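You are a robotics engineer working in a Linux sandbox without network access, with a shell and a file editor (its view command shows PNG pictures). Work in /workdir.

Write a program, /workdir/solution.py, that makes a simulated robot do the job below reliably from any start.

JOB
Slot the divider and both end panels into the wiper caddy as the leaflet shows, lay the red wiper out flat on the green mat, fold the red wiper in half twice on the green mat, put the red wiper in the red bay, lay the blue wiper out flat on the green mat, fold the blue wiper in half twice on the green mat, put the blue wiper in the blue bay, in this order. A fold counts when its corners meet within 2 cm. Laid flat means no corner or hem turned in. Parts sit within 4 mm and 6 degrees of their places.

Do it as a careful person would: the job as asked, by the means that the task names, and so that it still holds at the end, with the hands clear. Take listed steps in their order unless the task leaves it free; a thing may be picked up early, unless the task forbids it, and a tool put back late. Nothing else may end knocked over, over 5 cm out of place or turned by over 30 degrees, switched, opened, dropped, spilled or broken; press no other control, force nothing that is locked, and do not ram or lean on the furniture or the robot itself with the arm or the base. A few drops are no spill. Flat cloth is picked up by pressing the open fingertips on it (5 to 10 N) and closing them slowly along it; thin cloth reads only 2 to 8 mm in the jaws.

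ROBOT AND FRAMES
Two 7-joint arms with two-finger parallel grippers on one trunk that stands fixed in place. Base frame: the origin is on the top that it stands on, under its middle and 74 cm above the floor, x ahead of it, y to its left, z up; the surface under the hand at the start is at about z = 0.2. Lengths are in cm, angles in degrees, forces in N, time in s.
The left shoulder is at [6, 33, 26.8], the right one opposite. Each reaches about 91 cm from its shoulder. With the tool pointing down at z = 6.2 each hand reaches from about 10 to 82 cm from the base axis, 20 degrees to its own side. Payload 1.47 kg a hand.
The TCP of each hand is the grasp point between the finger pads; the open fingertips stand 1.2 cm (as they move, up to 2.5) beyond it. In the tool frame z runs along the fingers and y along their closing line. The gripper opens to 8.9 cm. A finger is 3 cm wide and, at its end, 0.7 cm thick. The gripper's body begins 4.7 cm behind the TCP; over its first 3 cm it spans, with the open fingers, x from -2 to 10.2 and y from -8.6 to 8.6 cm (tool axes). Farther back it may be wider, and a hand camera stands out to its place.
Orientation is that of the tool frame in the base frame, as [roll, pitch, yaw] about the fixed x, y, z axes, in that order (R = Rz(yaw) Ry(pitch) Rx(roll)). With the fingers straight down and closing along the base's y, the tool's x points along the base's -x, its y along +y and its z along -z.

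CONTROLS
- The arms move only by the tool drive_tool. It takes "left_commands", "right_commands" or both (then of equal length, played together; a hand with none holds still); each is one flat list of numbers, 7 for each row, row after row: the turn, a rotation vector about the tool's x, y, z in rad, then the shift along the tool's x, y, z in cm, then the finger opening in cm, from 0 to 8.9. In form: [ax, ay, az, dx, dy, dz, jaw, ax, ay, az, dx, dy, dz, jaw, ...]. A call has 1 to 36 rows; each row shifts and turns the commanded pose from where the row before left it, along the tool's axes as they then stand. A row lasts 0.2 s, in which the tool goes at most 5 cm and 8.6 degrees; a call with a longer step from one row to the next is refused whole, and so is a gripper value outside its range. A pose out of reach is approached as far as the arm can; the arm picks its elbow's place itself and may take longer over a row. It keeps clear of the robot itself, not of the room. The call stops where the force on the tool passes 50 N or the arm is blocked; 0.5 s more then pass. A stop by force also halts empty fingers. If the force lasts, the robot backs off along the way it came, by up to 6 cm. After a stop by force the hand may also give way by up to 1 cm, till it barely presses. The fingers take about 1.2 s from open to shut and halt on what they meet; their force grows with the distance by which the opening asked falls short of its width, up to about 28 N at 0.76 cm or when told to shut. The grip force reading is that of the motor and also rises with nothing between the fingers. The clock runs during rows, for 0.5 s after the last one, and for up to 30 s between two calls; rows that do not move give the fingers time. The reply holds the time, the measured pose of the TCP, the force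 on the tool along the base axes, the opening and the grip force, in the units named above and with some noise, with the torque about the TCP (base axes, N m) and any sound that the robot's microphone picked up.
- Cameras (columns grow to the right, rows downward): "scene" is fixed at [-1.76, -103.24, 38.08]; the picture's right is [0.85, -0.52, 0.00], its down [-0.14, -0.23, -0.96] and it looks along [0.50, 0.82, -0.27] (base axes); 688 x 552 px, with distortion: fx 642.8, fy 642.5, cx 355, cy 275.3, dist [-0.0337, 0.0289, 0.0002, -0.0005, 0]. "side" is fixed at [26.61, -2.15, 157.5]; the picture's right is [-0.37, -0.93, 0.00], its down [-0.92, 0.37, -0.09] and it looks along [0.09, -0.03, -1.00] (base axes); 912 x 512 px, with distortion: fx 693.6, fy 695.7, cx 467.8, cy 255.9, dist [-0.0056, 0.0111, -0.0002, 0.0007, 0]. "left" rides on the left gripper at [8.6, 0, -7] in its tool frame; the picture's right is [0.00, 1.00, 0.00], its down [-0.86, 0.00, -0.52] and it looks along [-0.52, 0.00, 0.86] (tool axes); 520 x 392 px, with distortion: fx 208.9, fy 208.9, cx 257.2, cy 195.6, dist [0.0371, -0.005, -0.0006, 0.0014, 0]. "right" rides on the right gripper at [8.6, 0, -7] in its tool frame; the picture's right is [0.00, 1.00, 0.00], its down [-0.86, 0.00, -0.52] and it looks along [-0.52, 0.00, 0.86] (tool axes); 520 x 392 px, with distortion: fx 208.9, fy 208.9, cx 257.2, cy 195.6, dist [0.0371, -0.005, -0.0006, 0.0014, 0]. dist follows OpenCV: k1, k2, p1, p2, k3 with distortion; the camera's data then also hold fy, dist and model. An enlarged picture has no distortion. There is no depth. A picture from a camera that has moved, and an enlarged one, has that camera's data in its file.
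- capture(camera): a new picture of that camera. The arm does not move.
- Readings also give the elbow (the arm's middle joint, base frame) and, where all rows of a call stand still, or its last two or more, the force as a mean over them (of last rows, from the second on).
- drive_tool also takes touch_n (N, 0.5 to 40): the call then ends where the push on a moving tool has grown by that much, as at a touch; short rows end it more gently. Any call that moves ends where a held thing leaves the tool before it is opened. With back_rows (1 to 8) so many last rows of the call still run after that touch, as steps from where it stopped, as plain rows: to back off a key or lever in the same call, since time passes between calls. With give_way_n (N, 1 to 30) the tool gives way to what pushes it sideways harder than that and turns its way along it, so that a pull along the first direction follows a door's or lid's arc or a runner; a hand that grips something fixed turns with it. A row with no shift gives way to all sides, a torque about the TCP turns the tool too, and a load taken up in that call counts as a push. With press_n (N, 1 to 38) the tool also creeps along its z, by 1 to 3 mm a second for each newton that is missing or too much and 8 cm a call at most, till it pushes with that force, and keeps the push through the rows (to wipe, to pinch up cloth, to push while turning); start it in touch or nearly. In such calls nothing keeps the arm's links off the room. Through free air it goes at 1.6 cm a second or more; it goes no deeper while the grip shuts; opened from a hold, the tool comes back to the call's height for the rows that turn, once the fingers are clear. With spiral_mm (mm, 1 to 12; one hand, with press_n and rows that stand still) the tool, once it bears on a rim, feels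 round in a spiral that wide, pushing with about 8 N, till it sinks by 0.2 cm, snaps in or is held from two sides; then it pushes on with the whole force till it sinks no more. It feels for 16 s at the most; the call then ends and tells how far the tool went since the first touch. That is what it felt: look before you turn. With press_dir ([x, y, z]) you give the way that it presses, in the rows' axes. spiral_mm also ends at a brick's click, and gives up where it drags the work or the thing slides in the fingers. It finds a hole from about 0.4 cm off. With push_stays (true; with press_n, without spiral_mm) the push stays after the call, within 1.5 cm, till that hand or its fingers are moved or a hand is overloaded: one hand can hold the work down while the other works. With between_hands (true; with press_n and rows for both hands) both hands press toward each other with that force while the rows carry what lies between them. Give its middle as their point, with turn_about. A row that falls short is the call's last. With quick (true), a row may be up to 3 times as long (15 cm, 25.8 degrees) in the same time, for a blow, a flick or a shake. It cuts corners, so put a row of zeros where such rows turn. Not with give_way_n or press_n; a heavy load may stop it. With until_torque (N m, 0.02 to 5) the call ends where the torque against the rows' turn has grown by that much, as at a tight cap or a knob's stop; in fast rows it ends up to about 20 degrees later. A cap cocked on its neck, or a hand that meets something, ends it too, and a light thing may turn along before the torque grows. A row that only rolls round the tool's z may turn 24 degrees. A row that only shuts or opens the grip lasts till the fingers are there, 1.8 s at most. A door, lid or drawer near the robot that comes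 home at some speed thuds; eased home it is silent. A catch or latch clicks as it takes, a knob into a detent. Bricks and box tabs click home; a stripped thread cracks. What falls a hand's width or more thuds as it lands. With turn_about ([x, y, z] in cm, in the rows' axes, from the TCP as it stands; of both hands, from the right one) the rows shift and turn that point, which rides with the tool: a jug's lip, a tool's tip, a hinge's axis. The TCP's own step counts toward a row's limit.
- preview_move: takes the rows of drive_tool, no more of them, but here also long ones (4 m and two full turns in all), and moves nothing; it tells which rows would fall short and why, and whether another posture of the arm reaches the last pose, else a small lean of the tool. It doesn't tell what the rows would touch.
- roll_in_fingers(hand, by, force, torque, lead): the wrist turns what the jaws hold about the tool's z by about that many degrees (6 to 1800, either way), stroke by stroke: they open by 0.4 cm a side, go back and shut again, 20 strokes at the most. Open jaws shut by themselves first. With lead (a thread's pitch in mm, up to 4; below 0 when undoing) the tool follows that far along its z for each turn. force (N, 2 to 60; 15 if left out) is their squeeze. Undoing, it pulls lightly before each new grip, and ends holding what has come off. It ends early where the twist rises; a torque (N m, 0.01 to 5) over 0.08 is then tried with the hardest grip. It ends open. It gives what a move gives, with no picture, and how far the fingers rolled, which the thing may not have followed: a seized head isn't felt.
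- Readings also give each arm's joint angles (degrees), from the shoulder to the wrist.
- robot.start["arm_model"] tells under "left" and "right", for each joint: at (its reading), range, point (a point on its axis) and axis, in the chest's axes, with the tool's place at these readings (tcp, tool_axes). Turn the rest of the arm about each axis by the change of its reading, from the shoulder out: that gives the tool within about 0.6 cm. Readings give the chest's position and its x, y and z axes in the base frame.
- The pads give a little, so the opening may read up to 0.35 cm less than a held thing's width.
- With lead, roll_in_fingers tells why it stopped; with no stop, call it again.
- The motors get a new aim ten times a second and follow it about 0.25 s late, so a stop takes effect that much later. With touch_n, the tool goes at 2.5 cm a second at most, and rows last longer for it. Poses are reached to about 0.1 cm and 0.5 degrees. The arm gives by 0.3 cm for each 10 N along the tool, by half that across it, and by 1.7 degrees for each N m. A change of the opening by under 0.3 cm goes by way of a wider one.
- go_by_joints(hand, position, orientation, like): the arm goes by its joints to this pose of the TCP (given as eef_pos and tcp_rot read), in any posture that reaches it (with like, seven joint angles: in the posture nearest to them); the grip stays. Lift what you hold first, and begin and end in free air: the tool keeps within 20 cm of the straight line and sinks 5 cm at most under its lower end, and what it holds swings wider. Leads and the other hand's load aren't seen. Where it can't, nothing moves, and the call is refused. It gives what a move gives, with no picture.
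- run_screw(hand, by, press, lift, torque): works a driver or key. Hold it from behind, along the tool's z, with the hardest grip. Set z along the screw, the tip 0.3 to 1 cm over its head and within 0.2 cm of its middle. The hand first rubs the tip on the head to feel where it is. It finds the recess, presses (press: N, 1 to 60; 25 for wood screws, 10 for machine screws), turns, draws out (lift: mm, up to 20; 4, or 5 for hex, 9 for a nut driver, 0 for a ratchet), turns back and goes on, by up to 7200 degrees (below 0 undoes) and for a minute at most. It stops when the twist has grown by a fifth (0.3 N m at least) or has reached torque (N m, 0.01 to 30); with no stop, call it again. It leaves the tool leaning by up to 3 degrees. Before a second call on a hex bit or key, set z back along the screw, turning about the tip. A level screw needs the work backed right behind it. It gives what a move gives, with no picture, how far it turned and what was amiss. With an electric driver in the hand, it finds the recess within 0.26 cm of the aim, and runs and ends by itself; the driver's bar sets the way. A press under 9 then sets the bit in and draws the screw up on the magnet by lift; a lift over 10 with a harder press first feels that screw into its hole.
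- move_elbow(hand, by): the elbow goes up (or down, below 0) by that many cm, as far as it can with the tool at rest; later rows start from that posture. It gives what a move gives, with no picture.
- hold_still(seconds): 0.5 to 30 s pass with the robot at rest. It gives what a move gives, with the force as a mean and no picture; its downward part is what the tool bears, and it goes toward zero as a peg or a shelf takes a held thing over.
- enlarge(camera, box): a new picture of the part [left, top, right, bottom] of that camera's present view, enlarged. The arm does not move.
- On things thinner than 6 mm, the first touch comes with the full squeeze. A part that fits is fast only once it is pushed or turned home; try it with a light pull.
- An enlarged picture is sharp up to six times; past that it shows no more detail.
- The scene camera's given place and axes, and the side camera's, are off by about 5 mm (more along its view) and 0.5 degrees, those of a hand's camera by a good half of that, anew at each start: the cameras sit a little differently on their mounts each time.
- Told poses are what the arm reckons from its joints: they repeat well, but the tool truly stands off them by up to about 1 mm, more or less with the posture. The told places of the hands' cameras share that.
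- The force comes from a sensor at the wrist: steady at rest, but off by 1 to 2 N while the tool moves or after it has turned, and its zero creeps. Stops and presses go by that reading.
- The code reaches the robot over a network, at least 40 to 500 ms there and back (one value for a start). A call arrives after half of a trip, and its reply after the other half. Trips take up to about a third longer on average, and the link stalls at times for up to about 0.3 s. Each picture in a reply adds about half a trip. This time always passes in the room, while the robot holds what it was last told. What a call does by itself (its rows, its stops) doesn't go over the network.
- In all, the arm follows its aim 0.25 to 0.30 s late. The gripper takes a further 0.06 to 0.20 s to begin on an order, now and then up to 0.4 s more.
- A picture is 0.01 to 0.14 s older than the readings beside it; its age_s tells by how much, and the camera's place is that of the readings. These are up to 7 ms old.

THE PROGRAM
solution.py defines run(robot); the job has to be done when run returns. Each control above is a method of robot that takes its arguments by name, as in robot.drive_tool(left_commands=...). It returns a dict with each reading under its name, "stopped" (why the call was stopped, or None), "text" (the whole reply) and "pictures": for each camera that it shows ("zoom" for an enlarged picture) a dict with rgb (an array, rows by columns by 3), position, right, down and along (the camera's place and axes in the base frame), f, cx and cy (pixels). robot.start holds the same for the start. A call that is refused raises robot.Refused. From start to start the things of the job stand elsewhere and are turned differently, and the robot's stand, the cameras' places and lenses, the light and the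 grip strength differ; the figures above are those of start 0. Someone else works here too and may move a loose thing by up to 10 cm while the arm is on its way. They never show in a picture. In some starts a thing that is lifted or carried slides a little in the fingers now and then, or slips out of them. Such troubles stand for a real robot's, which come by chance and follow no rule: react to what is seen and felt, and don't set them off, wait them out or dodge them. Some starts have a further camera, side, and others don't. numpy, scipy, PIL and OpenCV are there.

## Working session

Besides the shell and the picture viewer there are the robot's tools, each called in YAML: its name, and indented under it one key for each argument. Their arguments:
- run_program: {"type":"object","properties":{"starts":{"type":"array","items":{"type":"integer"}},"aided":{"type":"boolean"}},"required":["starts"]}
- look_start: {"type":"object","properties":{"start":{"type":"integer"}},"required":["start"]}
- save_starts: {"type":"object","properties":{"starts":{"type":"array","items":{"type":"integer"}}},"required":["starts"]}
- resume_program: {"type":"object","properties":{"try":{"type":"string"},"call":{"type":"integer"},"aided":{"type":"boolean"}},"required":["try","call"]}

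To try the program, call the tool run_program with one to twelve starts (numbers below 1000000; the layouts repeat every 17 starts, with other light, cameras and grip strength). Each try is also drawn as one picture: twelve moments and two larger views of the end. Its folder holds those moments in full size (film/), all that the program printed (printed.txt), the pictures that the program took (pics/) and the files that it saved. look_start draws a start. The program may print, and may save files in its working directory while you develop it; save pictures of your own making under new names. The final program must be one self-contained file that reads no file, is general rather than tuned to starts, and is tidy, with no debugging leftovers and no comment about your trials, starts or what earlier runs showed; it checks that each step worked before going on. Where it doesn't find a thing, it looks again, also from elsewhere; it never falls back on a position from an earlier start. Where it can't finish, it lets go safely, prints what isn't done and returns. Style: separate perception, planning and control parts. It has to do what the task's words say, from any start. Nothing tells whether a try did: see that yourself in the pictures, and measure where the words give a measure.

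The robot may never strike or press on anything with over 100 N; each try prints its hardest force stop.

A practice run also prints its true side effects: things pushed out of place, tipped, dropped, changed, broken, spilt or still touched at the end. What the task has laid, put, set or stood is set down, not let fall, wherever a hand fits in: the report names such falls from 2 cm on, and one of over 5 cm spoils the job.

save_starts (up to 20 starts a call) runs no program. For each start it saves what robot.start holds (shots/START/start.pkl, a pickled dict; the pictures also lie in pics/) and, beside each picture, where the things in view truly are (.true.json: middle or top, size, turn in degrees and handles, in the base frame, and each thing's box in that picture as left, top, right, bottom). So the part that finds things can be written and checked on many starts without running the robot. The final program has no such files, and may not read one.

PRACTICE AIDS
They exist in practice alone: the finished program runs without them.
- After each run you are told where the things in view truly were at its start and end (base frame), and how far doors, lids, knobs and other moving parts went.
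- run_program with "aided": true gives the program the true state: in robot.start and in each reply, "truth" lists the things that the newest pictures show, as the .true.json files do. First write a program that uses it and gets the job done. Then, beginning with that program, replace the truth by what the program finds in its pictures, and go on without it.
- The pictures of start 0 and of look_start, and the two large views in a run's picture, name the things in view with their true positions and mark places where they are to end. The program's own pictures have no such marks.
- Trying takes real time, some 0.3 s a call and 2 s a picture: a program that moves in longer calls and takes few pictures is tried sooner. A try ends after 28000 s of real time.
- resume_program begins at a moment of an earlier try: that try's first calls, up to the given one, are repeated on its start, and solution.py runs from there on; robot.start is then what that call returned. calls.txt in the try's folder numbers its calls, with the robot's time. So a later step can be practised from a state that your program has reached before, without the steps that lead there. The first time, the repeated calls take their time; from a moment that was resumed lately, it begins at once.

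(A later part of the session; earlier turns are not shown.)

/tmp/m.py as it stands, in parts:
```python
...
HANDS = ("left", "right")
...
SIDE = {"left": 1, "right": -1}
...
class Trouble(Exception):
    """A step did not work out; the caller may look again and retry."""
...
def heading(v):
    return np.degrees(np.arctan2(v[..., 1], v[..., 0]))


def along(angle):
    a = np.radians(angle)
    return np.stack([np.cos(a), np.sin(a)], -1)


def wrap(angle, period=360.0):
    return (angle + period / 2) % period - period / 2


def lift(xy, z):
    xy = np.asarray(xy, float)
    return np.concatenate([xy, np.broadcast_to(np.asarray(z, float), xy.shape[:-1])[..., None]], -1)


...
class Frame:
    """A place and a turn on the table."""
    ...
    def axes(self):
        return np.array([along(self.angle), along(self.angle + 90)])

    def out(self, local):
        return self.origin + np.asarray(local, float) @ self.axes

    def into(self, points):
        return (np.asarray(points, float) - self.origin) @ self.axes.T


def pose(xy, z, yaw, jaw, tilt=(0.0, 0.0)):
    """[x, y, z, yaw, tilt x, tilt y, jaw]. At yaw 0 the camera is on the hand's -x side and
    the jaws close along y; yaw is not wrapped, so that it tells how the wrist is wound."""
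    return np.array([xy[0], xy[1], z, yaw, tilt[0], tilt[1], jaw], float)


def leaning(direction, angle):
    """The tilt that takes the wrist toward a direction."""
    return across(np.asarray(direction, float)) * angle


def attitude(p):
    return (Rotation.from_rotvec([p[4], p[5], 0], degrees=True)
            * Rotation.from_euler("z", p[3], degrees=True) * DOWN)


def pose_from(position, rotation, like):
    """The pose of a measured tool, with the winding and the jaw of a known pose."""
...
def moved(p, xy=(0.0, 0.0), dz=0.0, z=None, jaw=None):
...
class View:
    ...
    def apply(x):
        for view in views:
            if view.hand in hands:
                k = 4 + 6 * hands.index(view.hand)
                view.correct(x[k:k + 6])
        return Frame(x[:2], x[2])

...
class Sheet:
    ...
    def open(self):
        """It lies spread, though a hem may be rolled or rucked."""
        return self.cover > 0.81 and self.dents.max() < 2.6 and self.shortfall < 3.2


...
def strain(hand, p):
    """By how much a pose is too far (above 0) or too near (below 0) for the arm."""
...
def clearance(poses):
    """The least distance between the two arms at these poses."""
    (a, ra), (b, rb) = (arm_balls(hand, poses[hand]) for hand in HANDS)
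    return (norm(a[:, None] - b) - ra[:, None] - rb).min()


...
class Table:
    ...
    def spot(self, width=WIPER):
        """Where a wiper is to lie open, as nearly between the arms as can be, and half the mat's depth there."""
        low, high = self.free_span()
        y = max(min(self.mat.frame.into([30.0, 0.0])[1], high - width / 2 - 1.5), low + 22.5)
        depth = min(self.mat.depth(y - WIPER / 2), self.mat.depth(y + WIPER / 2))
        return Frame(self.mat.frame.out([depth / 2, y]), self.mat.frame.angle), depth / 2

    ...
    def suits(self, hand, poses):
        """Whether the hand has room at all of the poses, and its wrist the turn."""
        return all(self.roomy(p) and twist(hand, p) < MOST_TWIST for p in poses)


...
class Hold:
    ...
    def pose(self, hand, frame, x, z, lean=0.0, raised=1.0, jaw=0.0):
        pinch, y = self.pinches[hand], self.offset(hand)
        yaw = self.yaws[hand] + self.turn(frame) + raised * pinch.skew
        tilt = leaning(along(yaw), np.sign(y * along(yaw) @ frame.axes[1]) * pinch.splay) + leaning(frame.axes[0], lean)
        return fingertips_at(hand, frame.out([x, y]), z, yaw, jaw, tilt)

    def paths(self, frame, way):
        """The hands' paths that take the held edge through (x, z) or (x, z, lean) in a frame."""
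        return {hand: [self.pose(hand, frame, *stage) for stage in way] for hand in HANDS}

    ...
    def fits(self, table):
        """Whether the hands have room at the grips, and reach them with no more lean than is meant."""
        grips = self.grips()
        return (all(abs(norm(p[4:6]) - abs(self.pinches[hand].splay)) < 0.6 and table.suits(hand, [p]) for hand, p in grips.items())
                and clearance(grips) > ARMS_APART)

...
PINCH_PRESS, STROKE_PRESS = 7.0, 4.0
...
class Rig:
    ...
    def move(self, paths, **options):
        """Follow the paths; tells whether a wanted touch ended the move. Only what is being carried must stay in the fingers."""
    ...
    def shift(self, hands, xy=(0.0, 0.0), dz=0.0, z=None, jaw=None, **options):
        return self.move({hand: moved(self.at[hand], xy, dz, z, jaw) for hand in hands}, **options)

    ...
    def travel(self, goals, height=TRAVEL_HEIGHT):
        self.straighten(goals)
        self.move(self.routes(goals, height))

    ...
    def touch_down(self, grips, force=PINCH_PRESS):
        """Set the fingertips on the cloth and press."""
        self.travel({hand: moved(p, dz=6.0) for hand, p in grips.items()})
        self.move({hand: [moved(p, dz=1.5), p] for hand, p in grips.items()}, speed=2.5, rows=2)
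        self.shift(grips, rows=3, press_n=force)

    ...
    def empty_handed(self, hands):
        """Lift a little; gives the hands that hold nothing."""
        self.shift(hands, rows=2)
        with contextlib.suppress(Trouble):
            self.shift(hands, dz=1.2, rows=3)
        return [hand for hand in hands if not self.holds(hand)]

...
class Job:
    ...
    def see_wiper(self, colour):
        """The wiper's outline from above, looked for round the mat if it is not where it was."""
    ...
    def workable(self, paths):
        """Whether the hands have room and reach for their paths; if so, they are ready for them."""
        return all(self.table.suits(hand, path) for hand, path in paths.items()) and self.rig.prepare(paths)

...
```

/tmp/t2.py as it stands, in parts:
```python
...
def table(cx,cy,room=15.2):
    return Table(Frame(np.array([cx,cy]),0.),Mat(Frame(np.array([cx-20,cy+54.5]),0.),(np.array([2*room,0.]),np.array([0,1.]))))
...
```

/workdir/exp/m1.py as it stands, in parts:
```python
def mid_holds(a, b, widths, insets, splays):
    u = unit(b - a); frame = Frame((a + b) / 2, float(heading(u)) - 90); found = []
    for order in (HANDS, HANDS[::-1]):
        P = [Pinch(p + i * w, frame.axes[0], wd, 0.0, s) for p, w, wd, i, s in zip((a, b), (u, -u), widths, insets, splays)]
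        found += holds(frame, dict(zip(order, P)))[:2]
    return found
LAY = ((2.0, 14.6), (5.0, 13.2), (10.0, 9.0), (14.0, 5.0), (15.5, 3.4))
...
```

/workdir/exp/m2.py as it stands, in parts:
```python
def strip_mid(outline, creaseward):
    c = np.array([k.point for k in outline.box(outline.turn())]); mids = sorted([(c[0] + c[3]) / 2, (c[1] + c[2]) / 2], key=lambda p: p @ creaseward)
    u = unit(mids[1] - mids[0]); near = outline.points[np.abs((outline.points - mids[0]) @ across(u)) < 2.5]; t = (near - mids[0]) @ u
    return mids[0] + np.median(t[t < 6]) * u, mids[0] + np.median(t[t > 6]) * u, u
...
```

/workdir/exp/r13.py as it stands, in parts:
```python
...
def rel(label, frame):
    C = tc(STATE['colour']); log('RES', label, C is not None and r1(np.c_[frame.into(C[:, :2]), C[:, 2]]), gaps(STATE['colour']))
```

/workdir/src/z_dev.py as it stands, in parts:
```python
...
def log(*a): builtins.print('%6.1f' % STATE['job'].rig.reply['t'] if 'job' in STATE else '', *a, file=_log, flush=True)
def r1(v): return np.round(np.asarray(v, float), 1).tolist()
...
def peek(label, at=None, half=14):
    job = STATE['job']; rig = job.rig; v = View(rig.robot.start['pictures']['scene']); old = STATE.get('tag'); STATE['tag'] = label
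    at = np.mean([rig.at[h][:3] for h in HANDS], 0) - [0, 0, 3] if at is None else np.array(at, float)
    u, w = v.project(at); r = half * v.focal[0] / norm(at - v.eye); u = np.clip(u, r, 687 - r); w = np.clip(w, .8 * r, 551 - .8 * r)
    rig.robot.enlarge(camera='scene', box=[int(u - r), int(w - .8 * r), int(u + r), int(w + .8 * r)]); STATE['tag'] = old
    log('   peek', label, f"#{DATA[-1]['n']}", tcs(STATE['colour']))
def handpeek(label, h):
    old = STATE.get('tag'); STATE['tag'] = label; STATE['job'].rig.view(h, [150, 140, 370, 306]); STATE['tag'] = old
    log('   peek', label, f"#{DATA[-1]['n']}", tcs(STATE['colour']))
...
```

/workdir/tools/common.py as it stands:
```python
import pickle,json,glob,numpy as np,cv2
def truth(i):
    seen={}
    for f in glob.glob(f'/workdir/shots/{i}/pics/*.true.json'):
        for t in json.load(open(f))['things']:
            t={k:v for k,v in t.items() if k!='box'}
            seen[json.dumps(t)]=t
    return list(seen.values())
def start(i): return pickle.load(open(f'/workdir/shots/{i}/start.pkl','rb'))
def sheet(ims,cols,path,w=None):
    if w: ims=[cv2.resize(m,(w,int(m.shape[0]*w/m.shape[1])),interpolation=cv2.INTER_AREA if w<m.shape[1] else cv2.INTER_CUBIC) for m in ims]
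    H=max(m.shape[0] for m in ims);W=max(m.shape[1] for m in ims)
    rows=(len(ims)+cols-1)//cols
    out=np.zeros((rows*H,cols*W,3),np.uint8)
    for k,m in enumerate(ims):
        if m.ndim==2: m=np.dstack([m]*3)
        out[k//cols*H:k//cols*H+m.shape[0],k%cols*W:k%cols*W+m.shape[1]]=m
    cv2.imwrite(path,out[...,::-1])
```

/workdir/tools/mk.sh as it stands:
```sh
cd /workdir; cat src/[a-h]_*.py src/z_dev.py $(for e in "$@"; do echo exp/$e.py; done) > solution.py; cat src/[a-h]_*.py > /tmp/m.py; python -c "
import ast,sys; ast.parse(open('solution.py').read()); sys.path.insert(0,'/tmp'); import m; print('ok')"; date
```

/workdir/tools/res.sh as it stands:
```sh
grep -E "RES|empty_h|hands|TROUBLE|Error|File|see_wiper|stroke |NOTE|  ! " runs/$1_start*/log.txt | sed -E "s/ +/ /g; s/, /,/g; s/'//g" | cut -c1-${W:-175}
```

```bash
cd /workdir; cat > exp/m3.py <<'EOF'
def margin_fold(job, outline, creaseward, margin=1.2, width=4.6, hem_inset=1.3, crease_inset=1.8, hang=17.0):
    STATE['stage'] = 2; rig = job.rig; a, b, u = strip_mid(outline, creaseward); b2 = b + margin / 2 * u
    for hold in mid_holds(a, b2, (width, width), (hem_inset, crease_inset), (12, 12)):
        frame = Frame(hold.frame.out([-9.0, 0]), hold.frame.angle)
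        up = {h: [hold.pose(h, hold.frame, 0.0, z) for z in (7.0, hang)] + [hold.pose(h, frame, 0.0, hang)] for h in HANDS}
        down, grips = hold.paths(frame, LAY), hold.grips()
        if hold.fits(job.table) and job.workable({h: [grips[h], *up[h], *down[h]] for h in HANDS}): break
    else: raise Trouble('no reach')
    hem, crease = hold.pinches; rel('F2 before', hold.frame); log('NOTE', hem, crease, r1(hold.frame.into(a)), r1(hold.frame.into(b)))
    start = moved(grips[crease], -margin * u)
    rig.travel({hem: moved(grips[hem], dz=6.0), crease: moved(start, dz=6.0)})
    rig.move({hem: [moved(grips[hem], dz=3.0)] * 2, crease: [moved(start, dz=1.5), start]}, speed=2.5, rows=2)
    rig.shift([crease], rows=3, press_n=STROKE_PRESS); rig.shift([crease], margin * u, rows=4, press_n=STROKE_PRESS)
    handpeek('slid', hem); rel('slid', hold.frame)
    rig.move({hem: grips[hem]}, speed=1.5); rig.shift(HANDS, rows=3, press_n=PINCH_PRESS); handpeek('touch', hem)
    rig.shift(grips, dz=-0.01, jaw=0.0, rows=9, press_n=PINCH_PRESS); rig.empty_handed(grips); handpeek('pinched', hem); rel('pinched', hold.frame)
    rig.move({h: w[:2] for h, w in up.items()}, speed=1.5); rig.move({h: w[2:] for h, w in up.items()}, speed=2.0, turn=5.0); rig.shift(HANDS, rows=2)
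    peek('hang', lift(frame.origin, 9.0), 15); rel('hang', frame)
    rig.move(down, speed=1.2); rel('down', frame)
    rig.move({h: hold.pose(h, frame, LAY[-1][0] + 1.0, LAY[-1][1], jaw=3.0) for h in HANDS}, rows=5); rig.shift(HANDS, dz=7.0)
    job.table.sighted[STATE['colour']] = frame.out([10.0, 0.0]); peek('free', lift(frame.out([10.0, 0.0]), 1.0), 13); rel('free', frame)
def experiment(job):
    job.table.sighted['red'] = np.array([37.0, -1.7])
    margin_fold(job, job.see_wiper('red'), np.array([1.0, 0])); job.see_wiper('red')
EOF
sh tools/mk.sh r13 m1 m2 m3; STRIP=1 python tools/mock.py 13 2>&1 | tail -8
```

```text
ok
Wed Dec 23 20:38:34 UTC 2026
  36.0 RES down [[22.7, -7.0, 0.3], [22.7, 6.8, 0.5], [-4.8, 7.0, 0.7], [-4.8, -6.8, 0.9]] GAPS [13.8, 13.8, 27.5, 27.5, 30.8, 30.8]
  38.6    peek free #7 TRUE [[30.2, -15.4, 0.3], [44.0, -15.4, 0.5], [44.0, 12.0, 0.7], [30.2, 12.0, 0.9]] open True top 1 sides [13.8, 27.5, 13.8, 27.5] max 30.8
  38.6 RES free [[22.7, -7.0, 0.3], [22.7, 6.8, 0.5], [-4.8, 7.0, 0.7], [-4.8, -6.8, 0.9]] GAPS [13.8, 13.8, 27.5, 27.5, 30.8, 30.8]
  45.4   see_wiper #9 r cover 0.501 fault 11.0 dent [0.1, 0.1, 0.1, 0.1] ruck [0.0, 0.0, 0.0, 0.0] size [13.8, 27.5] mat 1.00
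         TRUE [[30.2, -15.4, 0.3], [44.0, -15.4, 0.5], [44.0, 12.0, 0.7], [30.2, 12.0, 0.9]] open True top 1 sides [13.8, 27.5, 13.8, 27.5] max 30.8
  45.4 > let_go
  48.8 end; real 0
```

resume_program:
  try: "033_start13"
  call: 240
  aided: true

```text
start 13: the program ran to its end; ended at 499 s after 39 calls; force stops 0; side effects: none; picture: runs/035_start13/film.png
truly, at the start (base frame, cm): caddy end panel middle [15.7, -15.3, 4.3], turned -69.0 degrees; caddy divider middle [30.0, -14.8, 2.7], turned -59.0 degrees; caddy end panel middle [43.6, -18.2, 4.5], turned -58.0 degrees; red wiper middle [23.5, 27.7, 1.9], its own corners [[31.8, 20.2, 0.1], [28.6, 28.7, 0.1], [21.9, 35.6, 0.2], [25.2, 19.2, 0.4]], 21% lying open; green mat top [47.3, -19.0, 0.2], turned 90.0 degrees; red bay top [32.6, -41.0, 0.6], turned 90.0 degrees; blue wiper middle [51.0, 30.5, 1.6], its own corners [[53.9, 23.8, 0.1], [52.4, 30.8, 0.1], [49.4, 43.8, 0.1], [48.9, 27.7, 5.7]], 22% lying open; blue bay top [50.4, -41.0, 0.6], turned 90.0 degrees; wiper caddy middle [41.5, -41.0, 3.0], turned -90.0 degrees; wiper caddy leaflet middle [62.8, -8.8, 13.5], turned -89.0 degrees; red hose plug middle [32.2, -58.6, 0.8], turned 0.0 degrees
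truly, at the end (base frame, cm): caddy end panel middle [41.4, -60.7, 4.3], turned -70.0 degrees; caddy divider middle [29.7, -63.0, 2.4], turned -56.0 degrees; caddy end panel middle [24.4, -67.2, 1.0], turned -49.0 degrees; red wiper middle [37.9, -2.2, 1.1], its own corners [[30.4, 3.1, 0.4], [34.2, 2.7, 0.3], [33.7, 4.2, 0.3], [31.1, 3.3, 2.8]], 27% lying open; green mat top [47.3, -19.0, 0.2], turned 90.0 degrees; red bay top [32.6, -41.0, 0.6], turned 90.0 degrees; blue wiper middle [51.0, 30.5, 1.6], its own corners [[53.9, 23.8, 0.1], [52.4, 30.8, 0.1], [49.4, 43.8, 0.1], [48.9, 27.7, 5.7]], 22% lying open; blue bay top [50.4, -41.0, 0.6], turned 90.0 degrees; red hose plug middle [33.8, -58.4, 0.8], turned 6.0 degrees; blue hose plug middle [36.6, -64.1, 0.8], turned 0.0 degrees; red hose plug middle [21.8, -59.3, 0.8], turned -150.0 degrees; wiper caddy middle [41.5, -41.0, 3.0], turned -90.0 degrees; yellow hose plug middle [40.2, -70.6, 0.8], turned 0.0 degrees
```

```bash
cd /workdir; sh tools/res.sh 035; python tools/dv.py 4 480 /workdir/runs/035_start13:3-12
```

```text
 437.2 see_wiper #2 r cover 0.507 fault 10.9 dent [0.1,0.2,0.2,0.3] ruck [0.02,0.0,0.0,0.01] size [13.6,28.0] mat 1.00
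 447.8 RES F2 before [[14.1,-6.8,0.7],[13.7,-7.2,0.3],[-13.9,-6.3,0.4],[-13.6,-6.6,1.4]] GAPS [0.7,1.1,27.3,27.6,27.7,28.0]
 447.8 NOTE left right [-0.0,-7.1] [0.0,6.5]
 457.8 RES slid [[13.7,-6.6,0.7],[13.6,-7.1,0.4],[-13.8,-6.3,0.4],[-13.4,-6.3,1.4]] GAPS [0.6,1.1,27.0,27.1,27.4,27.5]
 472.6 empty_handed l ok 0.24; r ok 0.32;
 472.6 RES pinched [[12.4,-6.0,0.6],[13.2,-6.0,0.4],[-13.0,-4.7,0.4],[-11.9,-5.2,1.2]] GAPS [0.8,1.4,24.3,25.1,25.4,26.2]
 478.2 RES hang [[1.6,-6.6,2.4],[4.8,-2.9,0.3],[3.9,-3.3,0.3],[-2.3,-6.4,2.8]] GAPS [1.0,3.9,4.5,5.3,7.3,8.3]
 482.9 RES down [[1.6,-6.6,2.4],[4.8,-2.9,0.3],[3.9,-3.3,0.3],[-2.3,-6.4,2.8]] GAPS [1.0,3.9,4.5,5.3,7.3,8.3]
 485.6 RES free [[4.1,-6.5,0.4],[4.6,-2.7,0.3],[3.1,-3.2,0.3],[3.9,-5.8,2.8]] GAPS [1.6,2.5,3.5,3.7,3.8,4.0]
 493.8 see_wiper #9 r cover 0.273 fault 16.0 dent [0.3,0.6,1.5,0.3] ruck [0.0,0.01,0.1,0.2] size [14.1,13.6] mat 1.00
7
```

View /workdir/v/a.png

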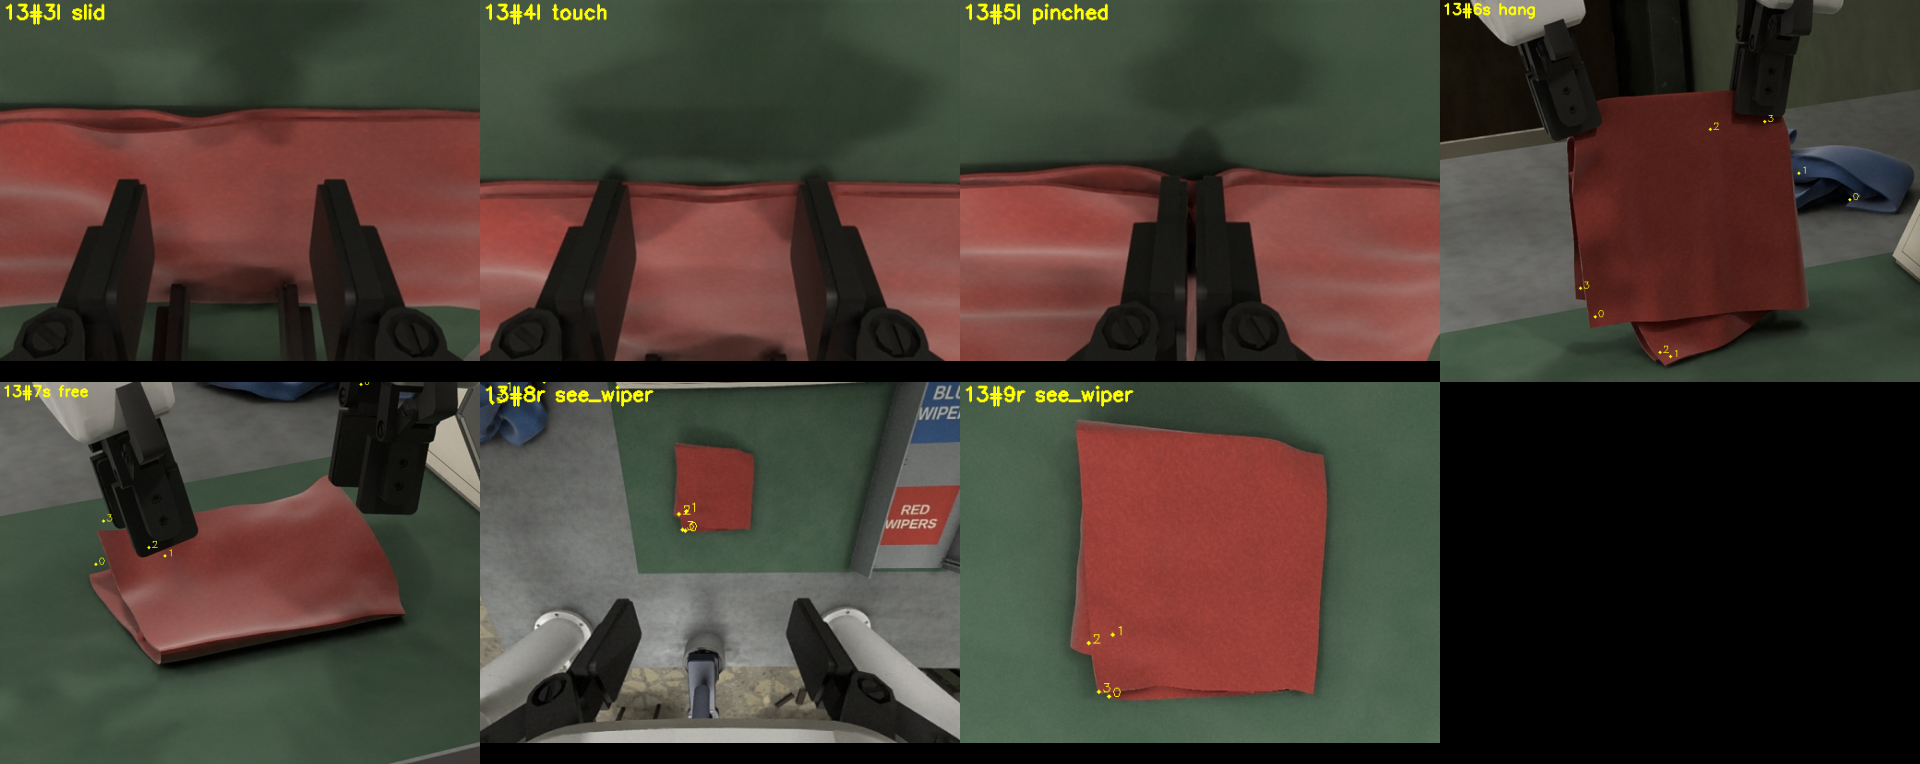

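```bash
cd /workdir; cat > exp/m4.py <<'EOF'
def carried(grips, pivot, place, turn, u, slope):
    """grips turned about a pivot (3D) by turn about z, raised toward u by slope, pivot put at place"""
    R = Rotation.from_rotvec(lift(leaning(-along(heading(u) + turn), slope), 0), degrees=True) * Rotation.from_euler('z', turn, degrees=True)
    out = {}
    for h, p in grips.items():
        like = moved(p, jaw=0.0); like[3] += turn
        out[h] = pose_from(place + R.apply(p[:3] - pivot), R * attitude(p), like)
    return out
def tilt_fold(job, outline, creaseward, theta=36.0, width=4.6, hem_inset=1.6, crease_inset=1.8):
    STATE['stage'] = 2; rig = job.rig; a, b, u = strip_mid(outline, creaseward); spot, _ = job.table.spot()
    for hold in mid_holds(a, b, (width, width), (hem_inset, crease_inset), (12, 12)):
        hem, crease = hold.pinches; grips = hold.grips(); pivot = lift(hold.pinches[hem].place, 0.4); th = np.radians(theta)
        F = Frame(spot.out([-10.0, 2.0 * SIDE[hem]]), spot.angle); lat = -SIDE[hem]; sH = hem_inset * np.sin(th) + 13.75 * np.cos(th); k = sH / 13.75
        def stage(x, h, phi):
            v = np.array([np.sin(th) * np.sin(np.radians(phi)), lat * np.cos(th)]) @ F.axes
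            return carried(grips, pivot, lift(F.out([x, 0]), h + 0.2), wrap(heading(v) - heading(u)), u, np.degrees(np.arcsin(np.sin(th) * np.cos(np.radians(phi)))))
        T = wrap(heading(lat * F.axes[1]) - heading(u))
        ups = [carried(grips, pivot, pivot + [0, 0, 3.5], 0, u, 8), carried(grips, pivot, lift(pivot[:2] + 2 * u, 9), 0.15 * T, u, 0.6 * theta),
               carried(grips, pivot, lift((pivot[:2] + F.origin) / 2 + 3 * u, sH + 3), 0.5 * T, u, 0.8 * theta), stage(0, sH + 3, 0)]
        downs = [stage(x * k, h * k, phi) for x, h, phi in ((2, 11.9, 8), (5, 10.5, 25), (10, 6.3, 45), (14, 2.3, 66), (15.8, 0.8, 88))]
        up, down = ({h: [s[h] for s in S] for h in HANDS} for S in (ups, downs))
        log('NOTE', hem, r1([[strain(h, p) for p in up[h] + down[h]] for h in HANDS]), r1([clearance(s) for s in ups + downs]), [job.table.suits(h, up[h] + down[h]) for h in HANDS])
        if hold.fits(job.table) and job.workable({h: [grips[h], *up[h], *down[h]] for h in HANDS}): break
    else: raise Trouble('no reach')
    rel('F2 before', hold.frame)
    rig.touch_down(grips)
    rig.shift(grips, dz=-0.01, jaw=0.0, rows=9, press_n=PINCH_PRESS); rig.empty_handed(grips); handpeek('pinched', hem); rel('pinched', hold.frame)
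    rig.move(up, speed=1.5, turn=5.0); rig.shift(HANDS, rows=3)
    peek('hang', lift(F.origin, 10.0), 15); rel('hang', F)
    rig.move({h: w[:3] for h, w in down.items()}, speed=1.2, turn=5.0); peek('half', lift(F.out([8, 0]), 5.0), 14); rel('half', F)
    rig.move({h: w[3:] for h, w in down.items()}, speed=1.2, turn=5.0); peek('down', lift(F.out([10, 0]), 1.0), 14); rel('down', F)
    n = F.axes[0] * np.cos(th) - lat * F.axes[1] * np.sin(th)
    rig.shift(HANDS, 1.0 * n, jaw=3.0, rows=5); rig.shift(HANDS, dz=7.0)
    job.table.sighted[STATE['colour']] = F.out([12.0, 0.0]); peek('free', lift(F.out([12.0, 0.0]), 1.0), 13); rel('free', F)
def experiment(job):
    job.table.sighted['red'] = np.array([37.0, -1.7])
    tilt_fold(job, job.see_wiper('red'), np.array([1.0, 0])); job.see_wiper('red')
EOF
sh tools/mk.sh r13 m1 m2 m4; STRIP=1 python tools/mock.py 13 2>&1 | grep -E "NOTE|rror|rouble|end;"
```

```text
ok
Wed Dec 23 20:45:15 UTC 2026
   5.6 NOTE left [[0.0, 0.0, 0.0, 0.0, 0.0, 0.0, 0.0, 0.0, 0.0], [0.0, 0.0, 0.0, 0.0, 0.0, 0.0, 0.0, 0.0, 0.0]] [6.3, 6.8, 6.8, 6.8, 6.8, 6.8, 6.8, 6.8, 6.8] [False, False]
   5.6 NOTE left [[0.0, 0.0, 0.0, 0.0, 0.0, 0.0, 0.0, 0.0, 0.0], [0.0, 0.0, 0.0, 0.0, 0.0, 0.0, 0.0, 0.0, 0.0]] [-0.4, -0.4, -0.4, -0.4, -0.4, -0.4, -0.4, -0.4, -0.4] [False, True]
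   5.6 NOTE right [[0.0, 0.0, 0.0, 0.0, 0.0, 0.0, 0.0, 0.0, 0.0], [0.0, 0.0, 0.0, 0.0, -0.6, -0.9, 0.0, 0.0, 0.0]] [6.8, 6.8, 6.8, 6.8, 6.8, 6.8, 6.8, 6.8, 6.8] [False, False]
   5.6 NOTE right [[0.0, 0.0, 0.0, 0.0, 0.0, 0.0, 0.0, 0.0, 0.0], [0.0, 0.0, 0.0, 0.0, -0.6, -0.9, 0.0, 0.0, 0.0]] [-0.4, -0.4, -0.4, -0.4, -0.4, -0.4, -0.4, -0.4, -0.4] [True, False]
   9.0 end; real 0
```

```bash
cd /workdir; python - <<'EOF'
s=open('exp/m4.py').read()
s=s.replace("F = Frame(spot.out([-10.0, 2.0 * SIDE[hem]]), spot.angle); lat = -SIDE[hem];","F = Frame(pivot[:2] + 5 * u - 10 * hold.frame.axes[0], hold.frame.angle); lat = np.sign(u @ F.axes[1]);")
open('exp/m4.py','w').write(s)
EOF
sh tools/mk.sh r13 m1 m2 m4; STRIP=1 python tools/mock.py 13 2>&1 | grep -E "NOTE|rror|rouble|end;"
```

```text
ok
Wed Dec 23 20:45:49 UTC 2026
   5.6 NOTE left [[0.0, 0.0, 0.0, 0.0, 0.0, 0.0, 0.0, 0.0, 0.0], [0.0, 0.0, 0.0, 0.0, 0.0, 0.0, 0.0, 0.0, 0.0]] [6.3, 6.7, 6.8, 6.8, 6.8, 6.8, 6.8, 6.8, 6.8] [False, False]
   5.6 NOTE left [[0.0, 0.0, 0.0, 0.0, 0.0, 0.0, 0.0, 0.0, 0.0], [0.0, 0.0, 0.0, 0.0, 0.0, 0.0, 0.0, 0.0, 0.0]] [-0.4, -0.4, -0.4, -0.4, -0.4, -0.4, -0.4, -0.4, -0.4] [False, True]
   5.6 NOTE right [[0.0, 0.0, 0.0, 0.0, 0.0, 0.0, 0.0, 0.0, 0.0], [0.0, 0.0, 0.0, 0.0, 0.0, 0.0, 0.0, 0.0, 0.0]] [6.8, 6.8, 6.4, 6.2, 6.0, 5.2, 4.7, 2.4, -0.7] [False, True]
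   5.6 NOTE right [[0.0, 0.0, 0.0, 0.0, 0.0, 0.0, 0.0, 0.0, 0.0], [0.0, 0.0, 0.0, 0.0, 0.0, 0.0, 0.0, 0.0, 0.0]] [-0.4, -0.4, -0.4, -0.4, -0.4, -0.4, -0.4, -0.4, -0.7] [False, True]
   9.0 end; real 0
```

```bash
cd /workdir; python - <<'EOF'
s=open('exp/m4.py').read()
s=s.replace("F = Frame(pivot[:2] + 5 * u - 10 * hold.frame.axes[0], hold.frame.angle);","F = Frame(pivot[:2] + 3 * u + 8 * hold.frame.axes[0], hold.frame.angle + 180);")
open('exp/m4.py','w').write(s)
EOF
sh tools/mk.sh r13 m1 m2 m4; STRIP=1 python tools/mock.py 13 2>&1 | grep -E "NOTE|rror|rouble|end;"
```

```text
ok
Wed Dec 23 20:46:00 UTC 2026
   5.6 NOTE left [[0.0, 0.0, 0.0, 0.0, 0.0, 0.0, 0.0, 0.0, 0.0], [0.0, 0.0, 0.0, 0.0, 0.0, 0.0, 0.0, 0.0, 0.0]] [6.3, 6.7, 6.2, 6.1, 5.9, 5.1, 4.7, 2.8, -0.2] [True, True]
   5.6 NOTE left [[0.0, 0.0, 0.0, 0.0, 0.0, 0.0, 0.0, 0.0, 0.0], [0.0, 0.0, 0.0, 0.0, 0.0, 0.0, 0.0, 0.0, 0.0]] [-0.4, -0.4, -0.4, -0.4, -0.4, -0.4, -0.4, -0.4, -0.4] [True, False]
   5.6 NOTE right [[0.0, 0.0, 0.0, 0.0, 0.0, 0.0, 0.0, 0.0, 0.0], [0.0, 0.0, 0.0, 0.0, 0.0, 0.0, 0.0, 0.0, 0.0]] [6.8, 6.8, 6.8, 6.8, 6.8, 6.8, 6.8, 6.8, 6.8] [True, False]
   5.6 NOTE right [[0.0, 0.0, 0.0, 0.0, 0.0, 0.0, 0.0, 0.0, 0.0], [0.0, 0.0, 0.0, 0.0, 0.0, 0.0, 0.0, 0.0, 0.0]] [-0.4, -0.4, -0.4, -0.4, -0.4, -0.4, -0.4, -0.4, -0.4] [True, False]
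   9.0 end; real 0
```

```bash
cd /workdir; sed -i 's/hold.frame.angle + 180);/hold.frame.angle + 180 - 24);/' exp/m4.py
sh tools/mk.sh r13 m1 m2 m4; STRIP=1 python tools/mock.py 13 2>&1 | grep -E "NOTE|rror|rouble|end;"
```

```text
ok
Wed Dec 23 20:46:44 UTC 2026
   5.6 NOTE left [[0.0, 0.0, 0.0, 0.0, 0.0, 0.0, 0.0, 0.0, 0.0], [0.0, 0.0, 0.0, 0.0, 0.0, 0.0, 0.0, 0.0, 0.0]] [6.3, 6.8, 6.8, 6.8, 6.8, 6.8, 6.2, 4.7, 1.9] [True, False]
   5.6 NOTE left [[0.0, 0.0, 0.0, 0.0, 0.0, 0.0, 0.0, 0.0, 0.0], [0.0, 0.0, 0.0, 0.0, 0.0, 0.0, 0.0, 0.0, 0.0]] [-0.4, -0.4, -0.4, -0.4, -0.4, -0.4, -0.4, -0.4, -0.4] [True, True]
   5.6 NOTE right [[0.0, 0.0, 0.0, 0.0, 0.0, 0.0, 0.0, 0.0, 0.0], [0.0, 0.0, 0.0, 0.0, 0.0, 0.0, 0.0, 0.0, 0.0]] [6.8, 6.8, 6.2, 5.7, 6.1, 6.8, 6.8, 6.8, 5.6] [False, True]
   5.6 NOTE right [[0.0, 0.0, 0.0, 0.0, 0.0, 0.0, 0.0, 0.0, 0.0], [0.0, 0.0, 0.0, 0.0, 0.0, 0.0, 0.0, 0.0, 0.0]] [-0.4, -0.4, -0.4, -0.4, -0.4, -0.4, -0.4, -0.4, -0.4] [True, True]
   9.0 end; real 0
```

```bash
cd /workdir; sed -i 's/hold.frame.angle + 180 - 24);/hold.frame.angle + 180 - 29);/; s/pivot\[:2\] + 3 \* u + 8/pivot[:2] - 5 * u + 6/' exp/m4.py
sh tools/mk.sh r13 m1 m2 m4; STRIP=1 python tools/mock.py 13 2>&1 | grep -E "NOTE|rror|rouble|end;"
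```

```text
ok
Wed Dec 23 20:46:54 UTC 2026
   5.6 NOTE left [[0.0, 0.0, 0.0, 0.0, 0.0, 0.0, 0.0, 0.0, 0.0], [0.0, 0.0, 0.0, 0.0, 0.0, 0.0, 0.0, 0.0, 0.0]] [6.3, 6.8, 6.8, 6.8, 6.8, 6.8, 6.8, 6.6, 4.3] [True, False]
   5.6 NOTE left [[0.0, 0.0, 0.0, 0.0, 0.0, 0.0, 0.0, 0.0, 0.0], [0.0, 0.0, 0.0, 0.0, 0.0, 0.0, 0.0, 0.0, 0.0]] [-0.4, -0.4, -0.4, -0.4, -0.4, -0.4, -0.4, -0.4, -0.4] [True, True]
   5.6 NOTE right [[0.0, 0.0, 0.0, 0.0, 0.0, 0.0, 0.0, 0.0, 0.0], [0.0, 0.0, 0.0, 0.0, 0.0, 0.0, 0.0, 0.0, 0.0]] [6.8, 6.7, 6.2, 5.8, 6.3, 6.8, 6.8, 6.8, 5.8] [False, True]
   5.6 NOTE right [[0.0, 0.0, 0.0, 0.0, 0.0, 0.0, 0.0, 0.0, 0.0], [0.0, 0.0, 0.0, 0.0, 0.0, 0.0, 0.0, 0.0, 0.0]] [-0.4, -0.4, -0.4, -0.4, -0.4, -0.4, -0.4, -0.4, -0.4] [True, True]
   9.0 end; real 0
```

```bash
cd /workdir; sed -n 420,622p src/e_plan.py
```

```text
        suspect = sheet.rucks + sheet.dents / 40 - (0 if past.trail is None else 0.012 * outward @ past.trail)
        worst = int(suspect.argmax())
        lack = WIPER - min(norm(sheet.points[k] - sheet.points[k - 1]) for k in (worst, worst - 2))
        wanted = [((worst + 2) % 4, np.clip(2 * lack + 1.5, 3.0, 7.0)), (worst, 3.5)]
    slides = []
    for (side, amount), part in itertools.product(wanted, (1.0, 0.7)):
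        length, sideways = part * min(amount, free[side]), across(outward[side])
        if length > min(1.6, 0.6 * amount) and length > 0.5:
            slides.append((side, length * outward[side] + np.clip(home @ sideways, -length / 4, length / 4) * sideways))
    return slides


def slide_strokes(sheet, side, shift):
    """Strokes that draw a wiper along by the corners of one side, parting a little to keep that side straight."""
    first, second = sheet.corners[side], sheet.corners[(side + 1) % 4]
    apart = 0.12 * norm(shift) * unit(second.point - first.point)
    return [(corner.point + STROKE_INSET * corner.inward, shift + way) for corner, way in ((first, -apart), (second, apart))]


def abreast(table, pinches, angle):
    """The holds that come side by side when turned to an angle, each with the way that their edge then faces."""
    found = []
    for splays, direction in itertools.product(SPLAYS, (1, -1)):
        right, left = (replace(pinch, splay=splay) for pinch, splay in zip(pinches[::direction], splays))
        turn = float(wrap(heading(left.place - right.place) - 90 - angle))
        if abs(turn) < 105 and norm(left.place - right.place) > 9:
            frame = Frame((left.place + right.place) / 2, angle + turn)
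            found += [(abs(turn) - 15 * direction + 2 * np.abs(splays).sum(), hold, direction)
                      for hold in holds(frame, {"left": left, "right": right}) if hold.fits(table)]
    return [option[1:] for option in sorted(found, key=lambda option: option[0])]


def laying_ways(room, direction, is_hem):
    """Ways (x, z, lean) to lower a hanging wiper and draw it along the mat, longest drag first."""
    length = WIPER - HEM_PINCH[1]
    if direction > 0:
        end = room - 2.5 if is_hem else 5.5
        styles = [(room - 4 - length - drag, end, lean, -16.0 * is_hem) for drag, lean in ((4, 8), (4, 22), (1, 22), (-2, 30))]
    else:
        land = 1.2 - room
        styles = [(land, land + length + drag, 0.0, 0.0) for drag in (4.5, 2.5, 0.5, -2.5)]
    return [[(direction * x, z, lean) for x, z, lean in
             ((land, 30.0, first), (land, 26.5, first), (land + 4, 24.0, first), (end - 2.5, 9.0, last),
              (end, 6.0, last), (end, 3.4, last))] for land, end, first, last in styles]


def spreading_ways(table, pinches, is_hem):
    """Holds with two pinches, each with its way to lay the wiper and that way's frame, easiest first."""
    spot, room = table.spot(WIPER if is_hem else 1.4 * WIPER)
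    for style, (hold, direction) in itertools.product(range(4), abreast(table, pinches, spot.angle)):
        yield hold, laying_ways(room, direction if is_hem else 1, is_hem)[style], spot


def kite_way(table, hand, grip, outward, direction):
    """One hand's path that hangs a wiper from a corner and lays it out along the mat."""
    spot, _ = table.spot()
    low, _ = table.free_span()
    wall = low - table.mat.frame.into(spot.origin)[1]
    tail, head = (wall + 3.0, wall + 39.0) if direction > 0 else (wall + 46.5, wall + 9.5)
    turn = wrap(spot.angle + 90 * direction - heading(outward))
    yaw = wound(hand, spot.origin, grip[3] + turn)
    raised = grip[:2] + [min(0.0, 0.6 * (spot.origin[0] - grip[0])), 0.0]
    way = [(grip[:2], grip[2] + 8.0, grip[3]), (raised, 30.0, grip[3]), ([spot.origin[0], raised[1]], 44.0, (grip[3] + yaw) / 2),
           (spot.out([0, tail - direction]), 44.0, yaw), (spot.out([0, tail]), 37.0, yaw),
           (spot.out([0, tail + 8 * direction]), 31.0, yaw), (spot.out([0, head - 2 * direction]), 8.0, yaw),
           (spot.out([0, head]), 6.0, yaw), (spot.out([0, head - 2 * direction]), 3.4, yaw)]
    return [eased(hand, pose(xy, z, a, 0.0)) for xy, z, a in way]


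def kite_ways(table, pinch, at):
    """One hand, its grip, its path and the way that it draws the wiper out, easiest first."""
    options = []
    for hand, flip, direction in itertools.product(HANDS, (90, -90), (1, -1)):
        yaw = wound(hand, pinch.place, heading(pinch.outward) + flip)
        grip = fingertips_at(hand, pinch.place, TIP_ON_CLOTH, yaw, pinch.width)
        way = kite_way(table, hand, grip, pinch.outward, direction)
        if strain(hand, grip) == 0 and norm(grip[4:6]) < 13 and table.suits(hand, [grip, *way]):
            cost = (abs(way[-1][3] - yaw) + abs(yaw - at[hand][3]) / 2 + 3 * norm(way[3][4:6])
                    + 10 * norm(way[-1][4:6]) + 30 * norm(grip[4:6]) + 2 * norm(pinch.place - SHOULDER[hand]))
            options.append((cost, hand, grip, way, direction * along(table.mat.frame.angle + 90)))
    return [option[1:] for option in sorted(options, key=lambda option: option[0])]


# ---------------------------------------------------------------- planning: folding and stowing

FOLD_OUT = ((0.0, 26.5), (4.0, 24.5), (14.5, 21.2), (24.7, 12.3), (16.7, 12.0))
END_PINCH, END_INSET = (4.0, 2.8), 2.1
END_SPLAYS = ((12.0, 12.0), (16.0, 9.0), (8.0, 17.0), (15.0, 15.0), (4.0, 21.0))
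BAY_WAY = ((-13.0, 23.0), (-12.0, 16.0), (-4.0, 12.0), (2.0, 9.0), (4.6, 6.5), (4.0, 4.9))

# A sweep gathers an edge against the inner finger: (outer finger, inner finger, roll), measured in from that edge.
HEMS_SWEEP = ((-0.6, 4.8, 3.2), (2.4, 4.8, 5.0), (4.8, 4.8, 6.0))
CREASE_SWEEP = ((0.8, 4.8, 0.0), (2.8, 4.8, 0.0), (4.8, 4.8, 0.0))
STOW_SWEEP = ((-1.2, 4.0, 2.5), (4.0, 4.0, 5.0))


@dataclass
class Doubling:
    """How the held end comes back over the lying one: the cloth in the fingers, the way (x, z) of the hands
    relative to where the ends meet, the opening that irons the pinch flat, and a last pull on the upper layer."""
    held: float
    way: tuple
    opening: float
    pull: float


FIRST_FOLD = Doubling(4.8, ((5.5, 10.0), (2.2, 7.0), (0.4, 5.2), (1.2, 3.4)), 4.0, 1.2)
SECOND_FOLD = Doubling(4.5, ((5.0, 9.5), (2.2, 6.6), (0.6, 4.4), (0.0, 3.4)), 5.7, 0.0)


def edge_frame(first, second):
    """The frame of the edge between two corners that follow each other, with x into the cloth."""
    return Frame((first.point + second.point) / 2, float(heading(second.point - first.point)) + 90)


def hem_holds(first, second):
    """Holds on the hem between two corners that follow each other."""
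    edge, u = edge_frame(first, second), unit(second.point - first.point)
    pinches = [hem_pinch(corner.point, way, across(u), HEM_PINCH) for corner, way in ((first, u), (second, -u))]
    pinches.sort(key=lambda pinch: -pinch.place[1])
    return holds(Frame(edge.out([HEM_PINCH[1], 0.0]), edge.angle), dict(zip(HANDS, pinches)))[:3]


def first_folds(table, sheet):
    """Holds on the near hem, or else the far one, each with the frame in which the other hem is to land."""
    spot, room = table.spot()
    near, far = hem_holds(sheet.corners[3], sheet.corners[0]), hem_holds(sheet.corners[1], sheet.corners[2])
    ways = [(near, shift - room, 0) for shift in (1.5, -0.5, 3.5, -2.5)] + [(far, room - shift, 180) for shift in (3.5, 1.2)]
    return [(hold, Frame(spot.out([x, 0.0]), spot.angle + turn)) for found, x, turn in ways for hold in found if hold.fits(table)]


def end_holds(first, second, creaseward):
    """Holds on a short end of a wiper folded once, the pinch at the hems first. The hands are close, so they lean apart."""
    edge = edge_frame(first, second)
    hems, crease = sorted((first.point, second.point), key=lambda point: point @ creaseward)
    u, inward, found = unit(crease - hems), along(edge.angle), []
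    for splays, order in itertools.product(END_SPLAYS, (HANDS, HANDS[::-1])):
        pinches = [hem_pinch(point, way, inward, END_PINCH, END_INSET, splay) for point, way, splay in zip((hems, crease), (u, -u), splays)]
        found += holds(Frame(edge.out([END_PINCH[1], 0.0]), edge.angle), dict(zip(order, pinches)))[:1]
    return found


def second_folds(table, corners, creaseward):
    """Holds on either end of a wiper folded once, each with the frame in which the other end is to land."""
    mat, (low, high) = table.mat.frame, table.free_span()
    x, middle = mat.into(np.mean([corner.point for corner in corners], 0))[0], mat.into([35.0, 0.0])[1]
    options = []
    for side, first, second in ((1, corners[2], corners[3]), (-1, corners[0], corners[1])):
        y = np.clip(middle + 12 * side, *((low + 28.0, high + 2.0) if side > 0 else (low + 1.0, high - 24.0)))
        options += [(hold, Frame(mat.out([x, y]), mat.angle - 90 * side))
                    for hold in end_holds(first, second, creaseward) if hold.fits(table)]
    return sorted(options, key=lambda option: sum(pinch.splay ** 2 for pinch in option[0].pinches.values()))


def end_sweeps(hold):
    """The hands' paths that gather both layers of the held end."""
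    return {hand: [hold.pose(hand, hold.frame, (outer + inner) / 2 - pinch.depth, TIP_ON_CLOTH, -roll, jaw=inner - outer)
                   for outer, inner, roll in sweep]
            for (hand, pinch), sweep in zip(hold.pinches.items(), (HEMS_SWEEP, CREASE_SWEEP))}


def truing_strokes(outline, stacks, end, aim):
    """Strokes that bring the upper layer's corners over the lowest ones: a pull at the end, or else toward the crease."""
    strokes = []
    for stack in stacks:
        side = np.sign(end.into(stack.lowest)[1])
        error = (stack.lowest - stack.upper) @ end.axes.T + [aim, 0.0]
        crease = end.into(outline.farthest(along(end.angle + 45 * side)).point)
        slack = 2 * max(0.0, WIPER / 2 - 0.6 - crease[0])
        if error[0] + slack > max(0.6, norm(error) - 0.3):
            amount = min(error[0] + slack, 3.0)
            strokes.append((end.out(crease - [2.4 + amount / 2, 2.4 * side]), amount * end.axes[0]))
        else:
            strokes.append((stack.upper + np.array([2.3, -2.3 * side]) @ end.axes, error @ end.axes))
    return strokes


def stowing_ways(table, colour, crease):
    """One hand, its sweep at the middle of a folded wiper's crease, its way into the bay and that way's direction."""
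    outward, options = -along(crease.angle), []
    for hand, flip, side in itertools.product(HANDS, (90, -90), (90, -90)):
        yaw, bay = wound(hand, crease.origin, heading(outward) + flip), table.bay(colour, side)
        turned = wound(hand, bay.origin, bay.angle + flip)
        sweep = [fingertips_at(hand, crease.out([(outer + inner) / 2, 0.0]), TIP_ON_CLOTH, yaw, inner - outer, leaning(outward, roll))
                 for outer, inner, roll in STOW_SWEEP]
        way = [fingertips_at(hand, crease.out([STOW_SWEEP[-1][0] - s, 0.0]), z, yaw, 0.0) for s, z in ((0.5, 6.0), (1.0, 23.0))]
        way += [fingertips_at(hand, bay.out([s, 0.0]), z, turned, 0.0) for s, z in BAY_WAY]
        if table.suits(hand, sweep) and all(twist(hand, p) < MOST_TWIST and table.roomy(p, caddy=False) for p in way):
            cost = abs(turned - yaw) + 10 * norm(way[-1][4:6]) + 10 * norm(sweep[0][4:6]) + twist(hand, way[-1]) / 4
            options.append((cost + norm(bay.origin - SHOULDER[hand]), hand, sweep, way, along(bay.angle)))
    return [option[1:] for option in sorted(options, key=lambda option: option[0])]


def unstowing_ways(table, colour):
    """One hand, its grip on a wiper in its bay and its way back to the mat; the camera stays over the divider."""
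    bay, (spot, _) = table.bay(colour), table.spot()
    place = bay.out([-np.sign(BAY_AT[colour]), 0.0])
    for hand in sorted(HANDS, key=lambda hand: norm(place - SHOULDER[hand])):
        yaw = wound(hand, place, bay.angle + 180 * (BAY_AT[colour] < 0))
        grip = fingertips_at(hand, place, TIP_ON_CLOTH + CADDY_FLOOR, yaw, TIP_PINCH[0])
        way = [eased(hand, wound_like(hand, pose(xy, z, 0.0, 0.0), grip)) for xy, z in
               ((place, 12.0), (place, 36.0), (spot.out([0.0, -6.0]), 36.0), (spot.out([0.0, -6.0]), 14.0), (spot.origin, 4.0))]
        yield hand, grip, way
```

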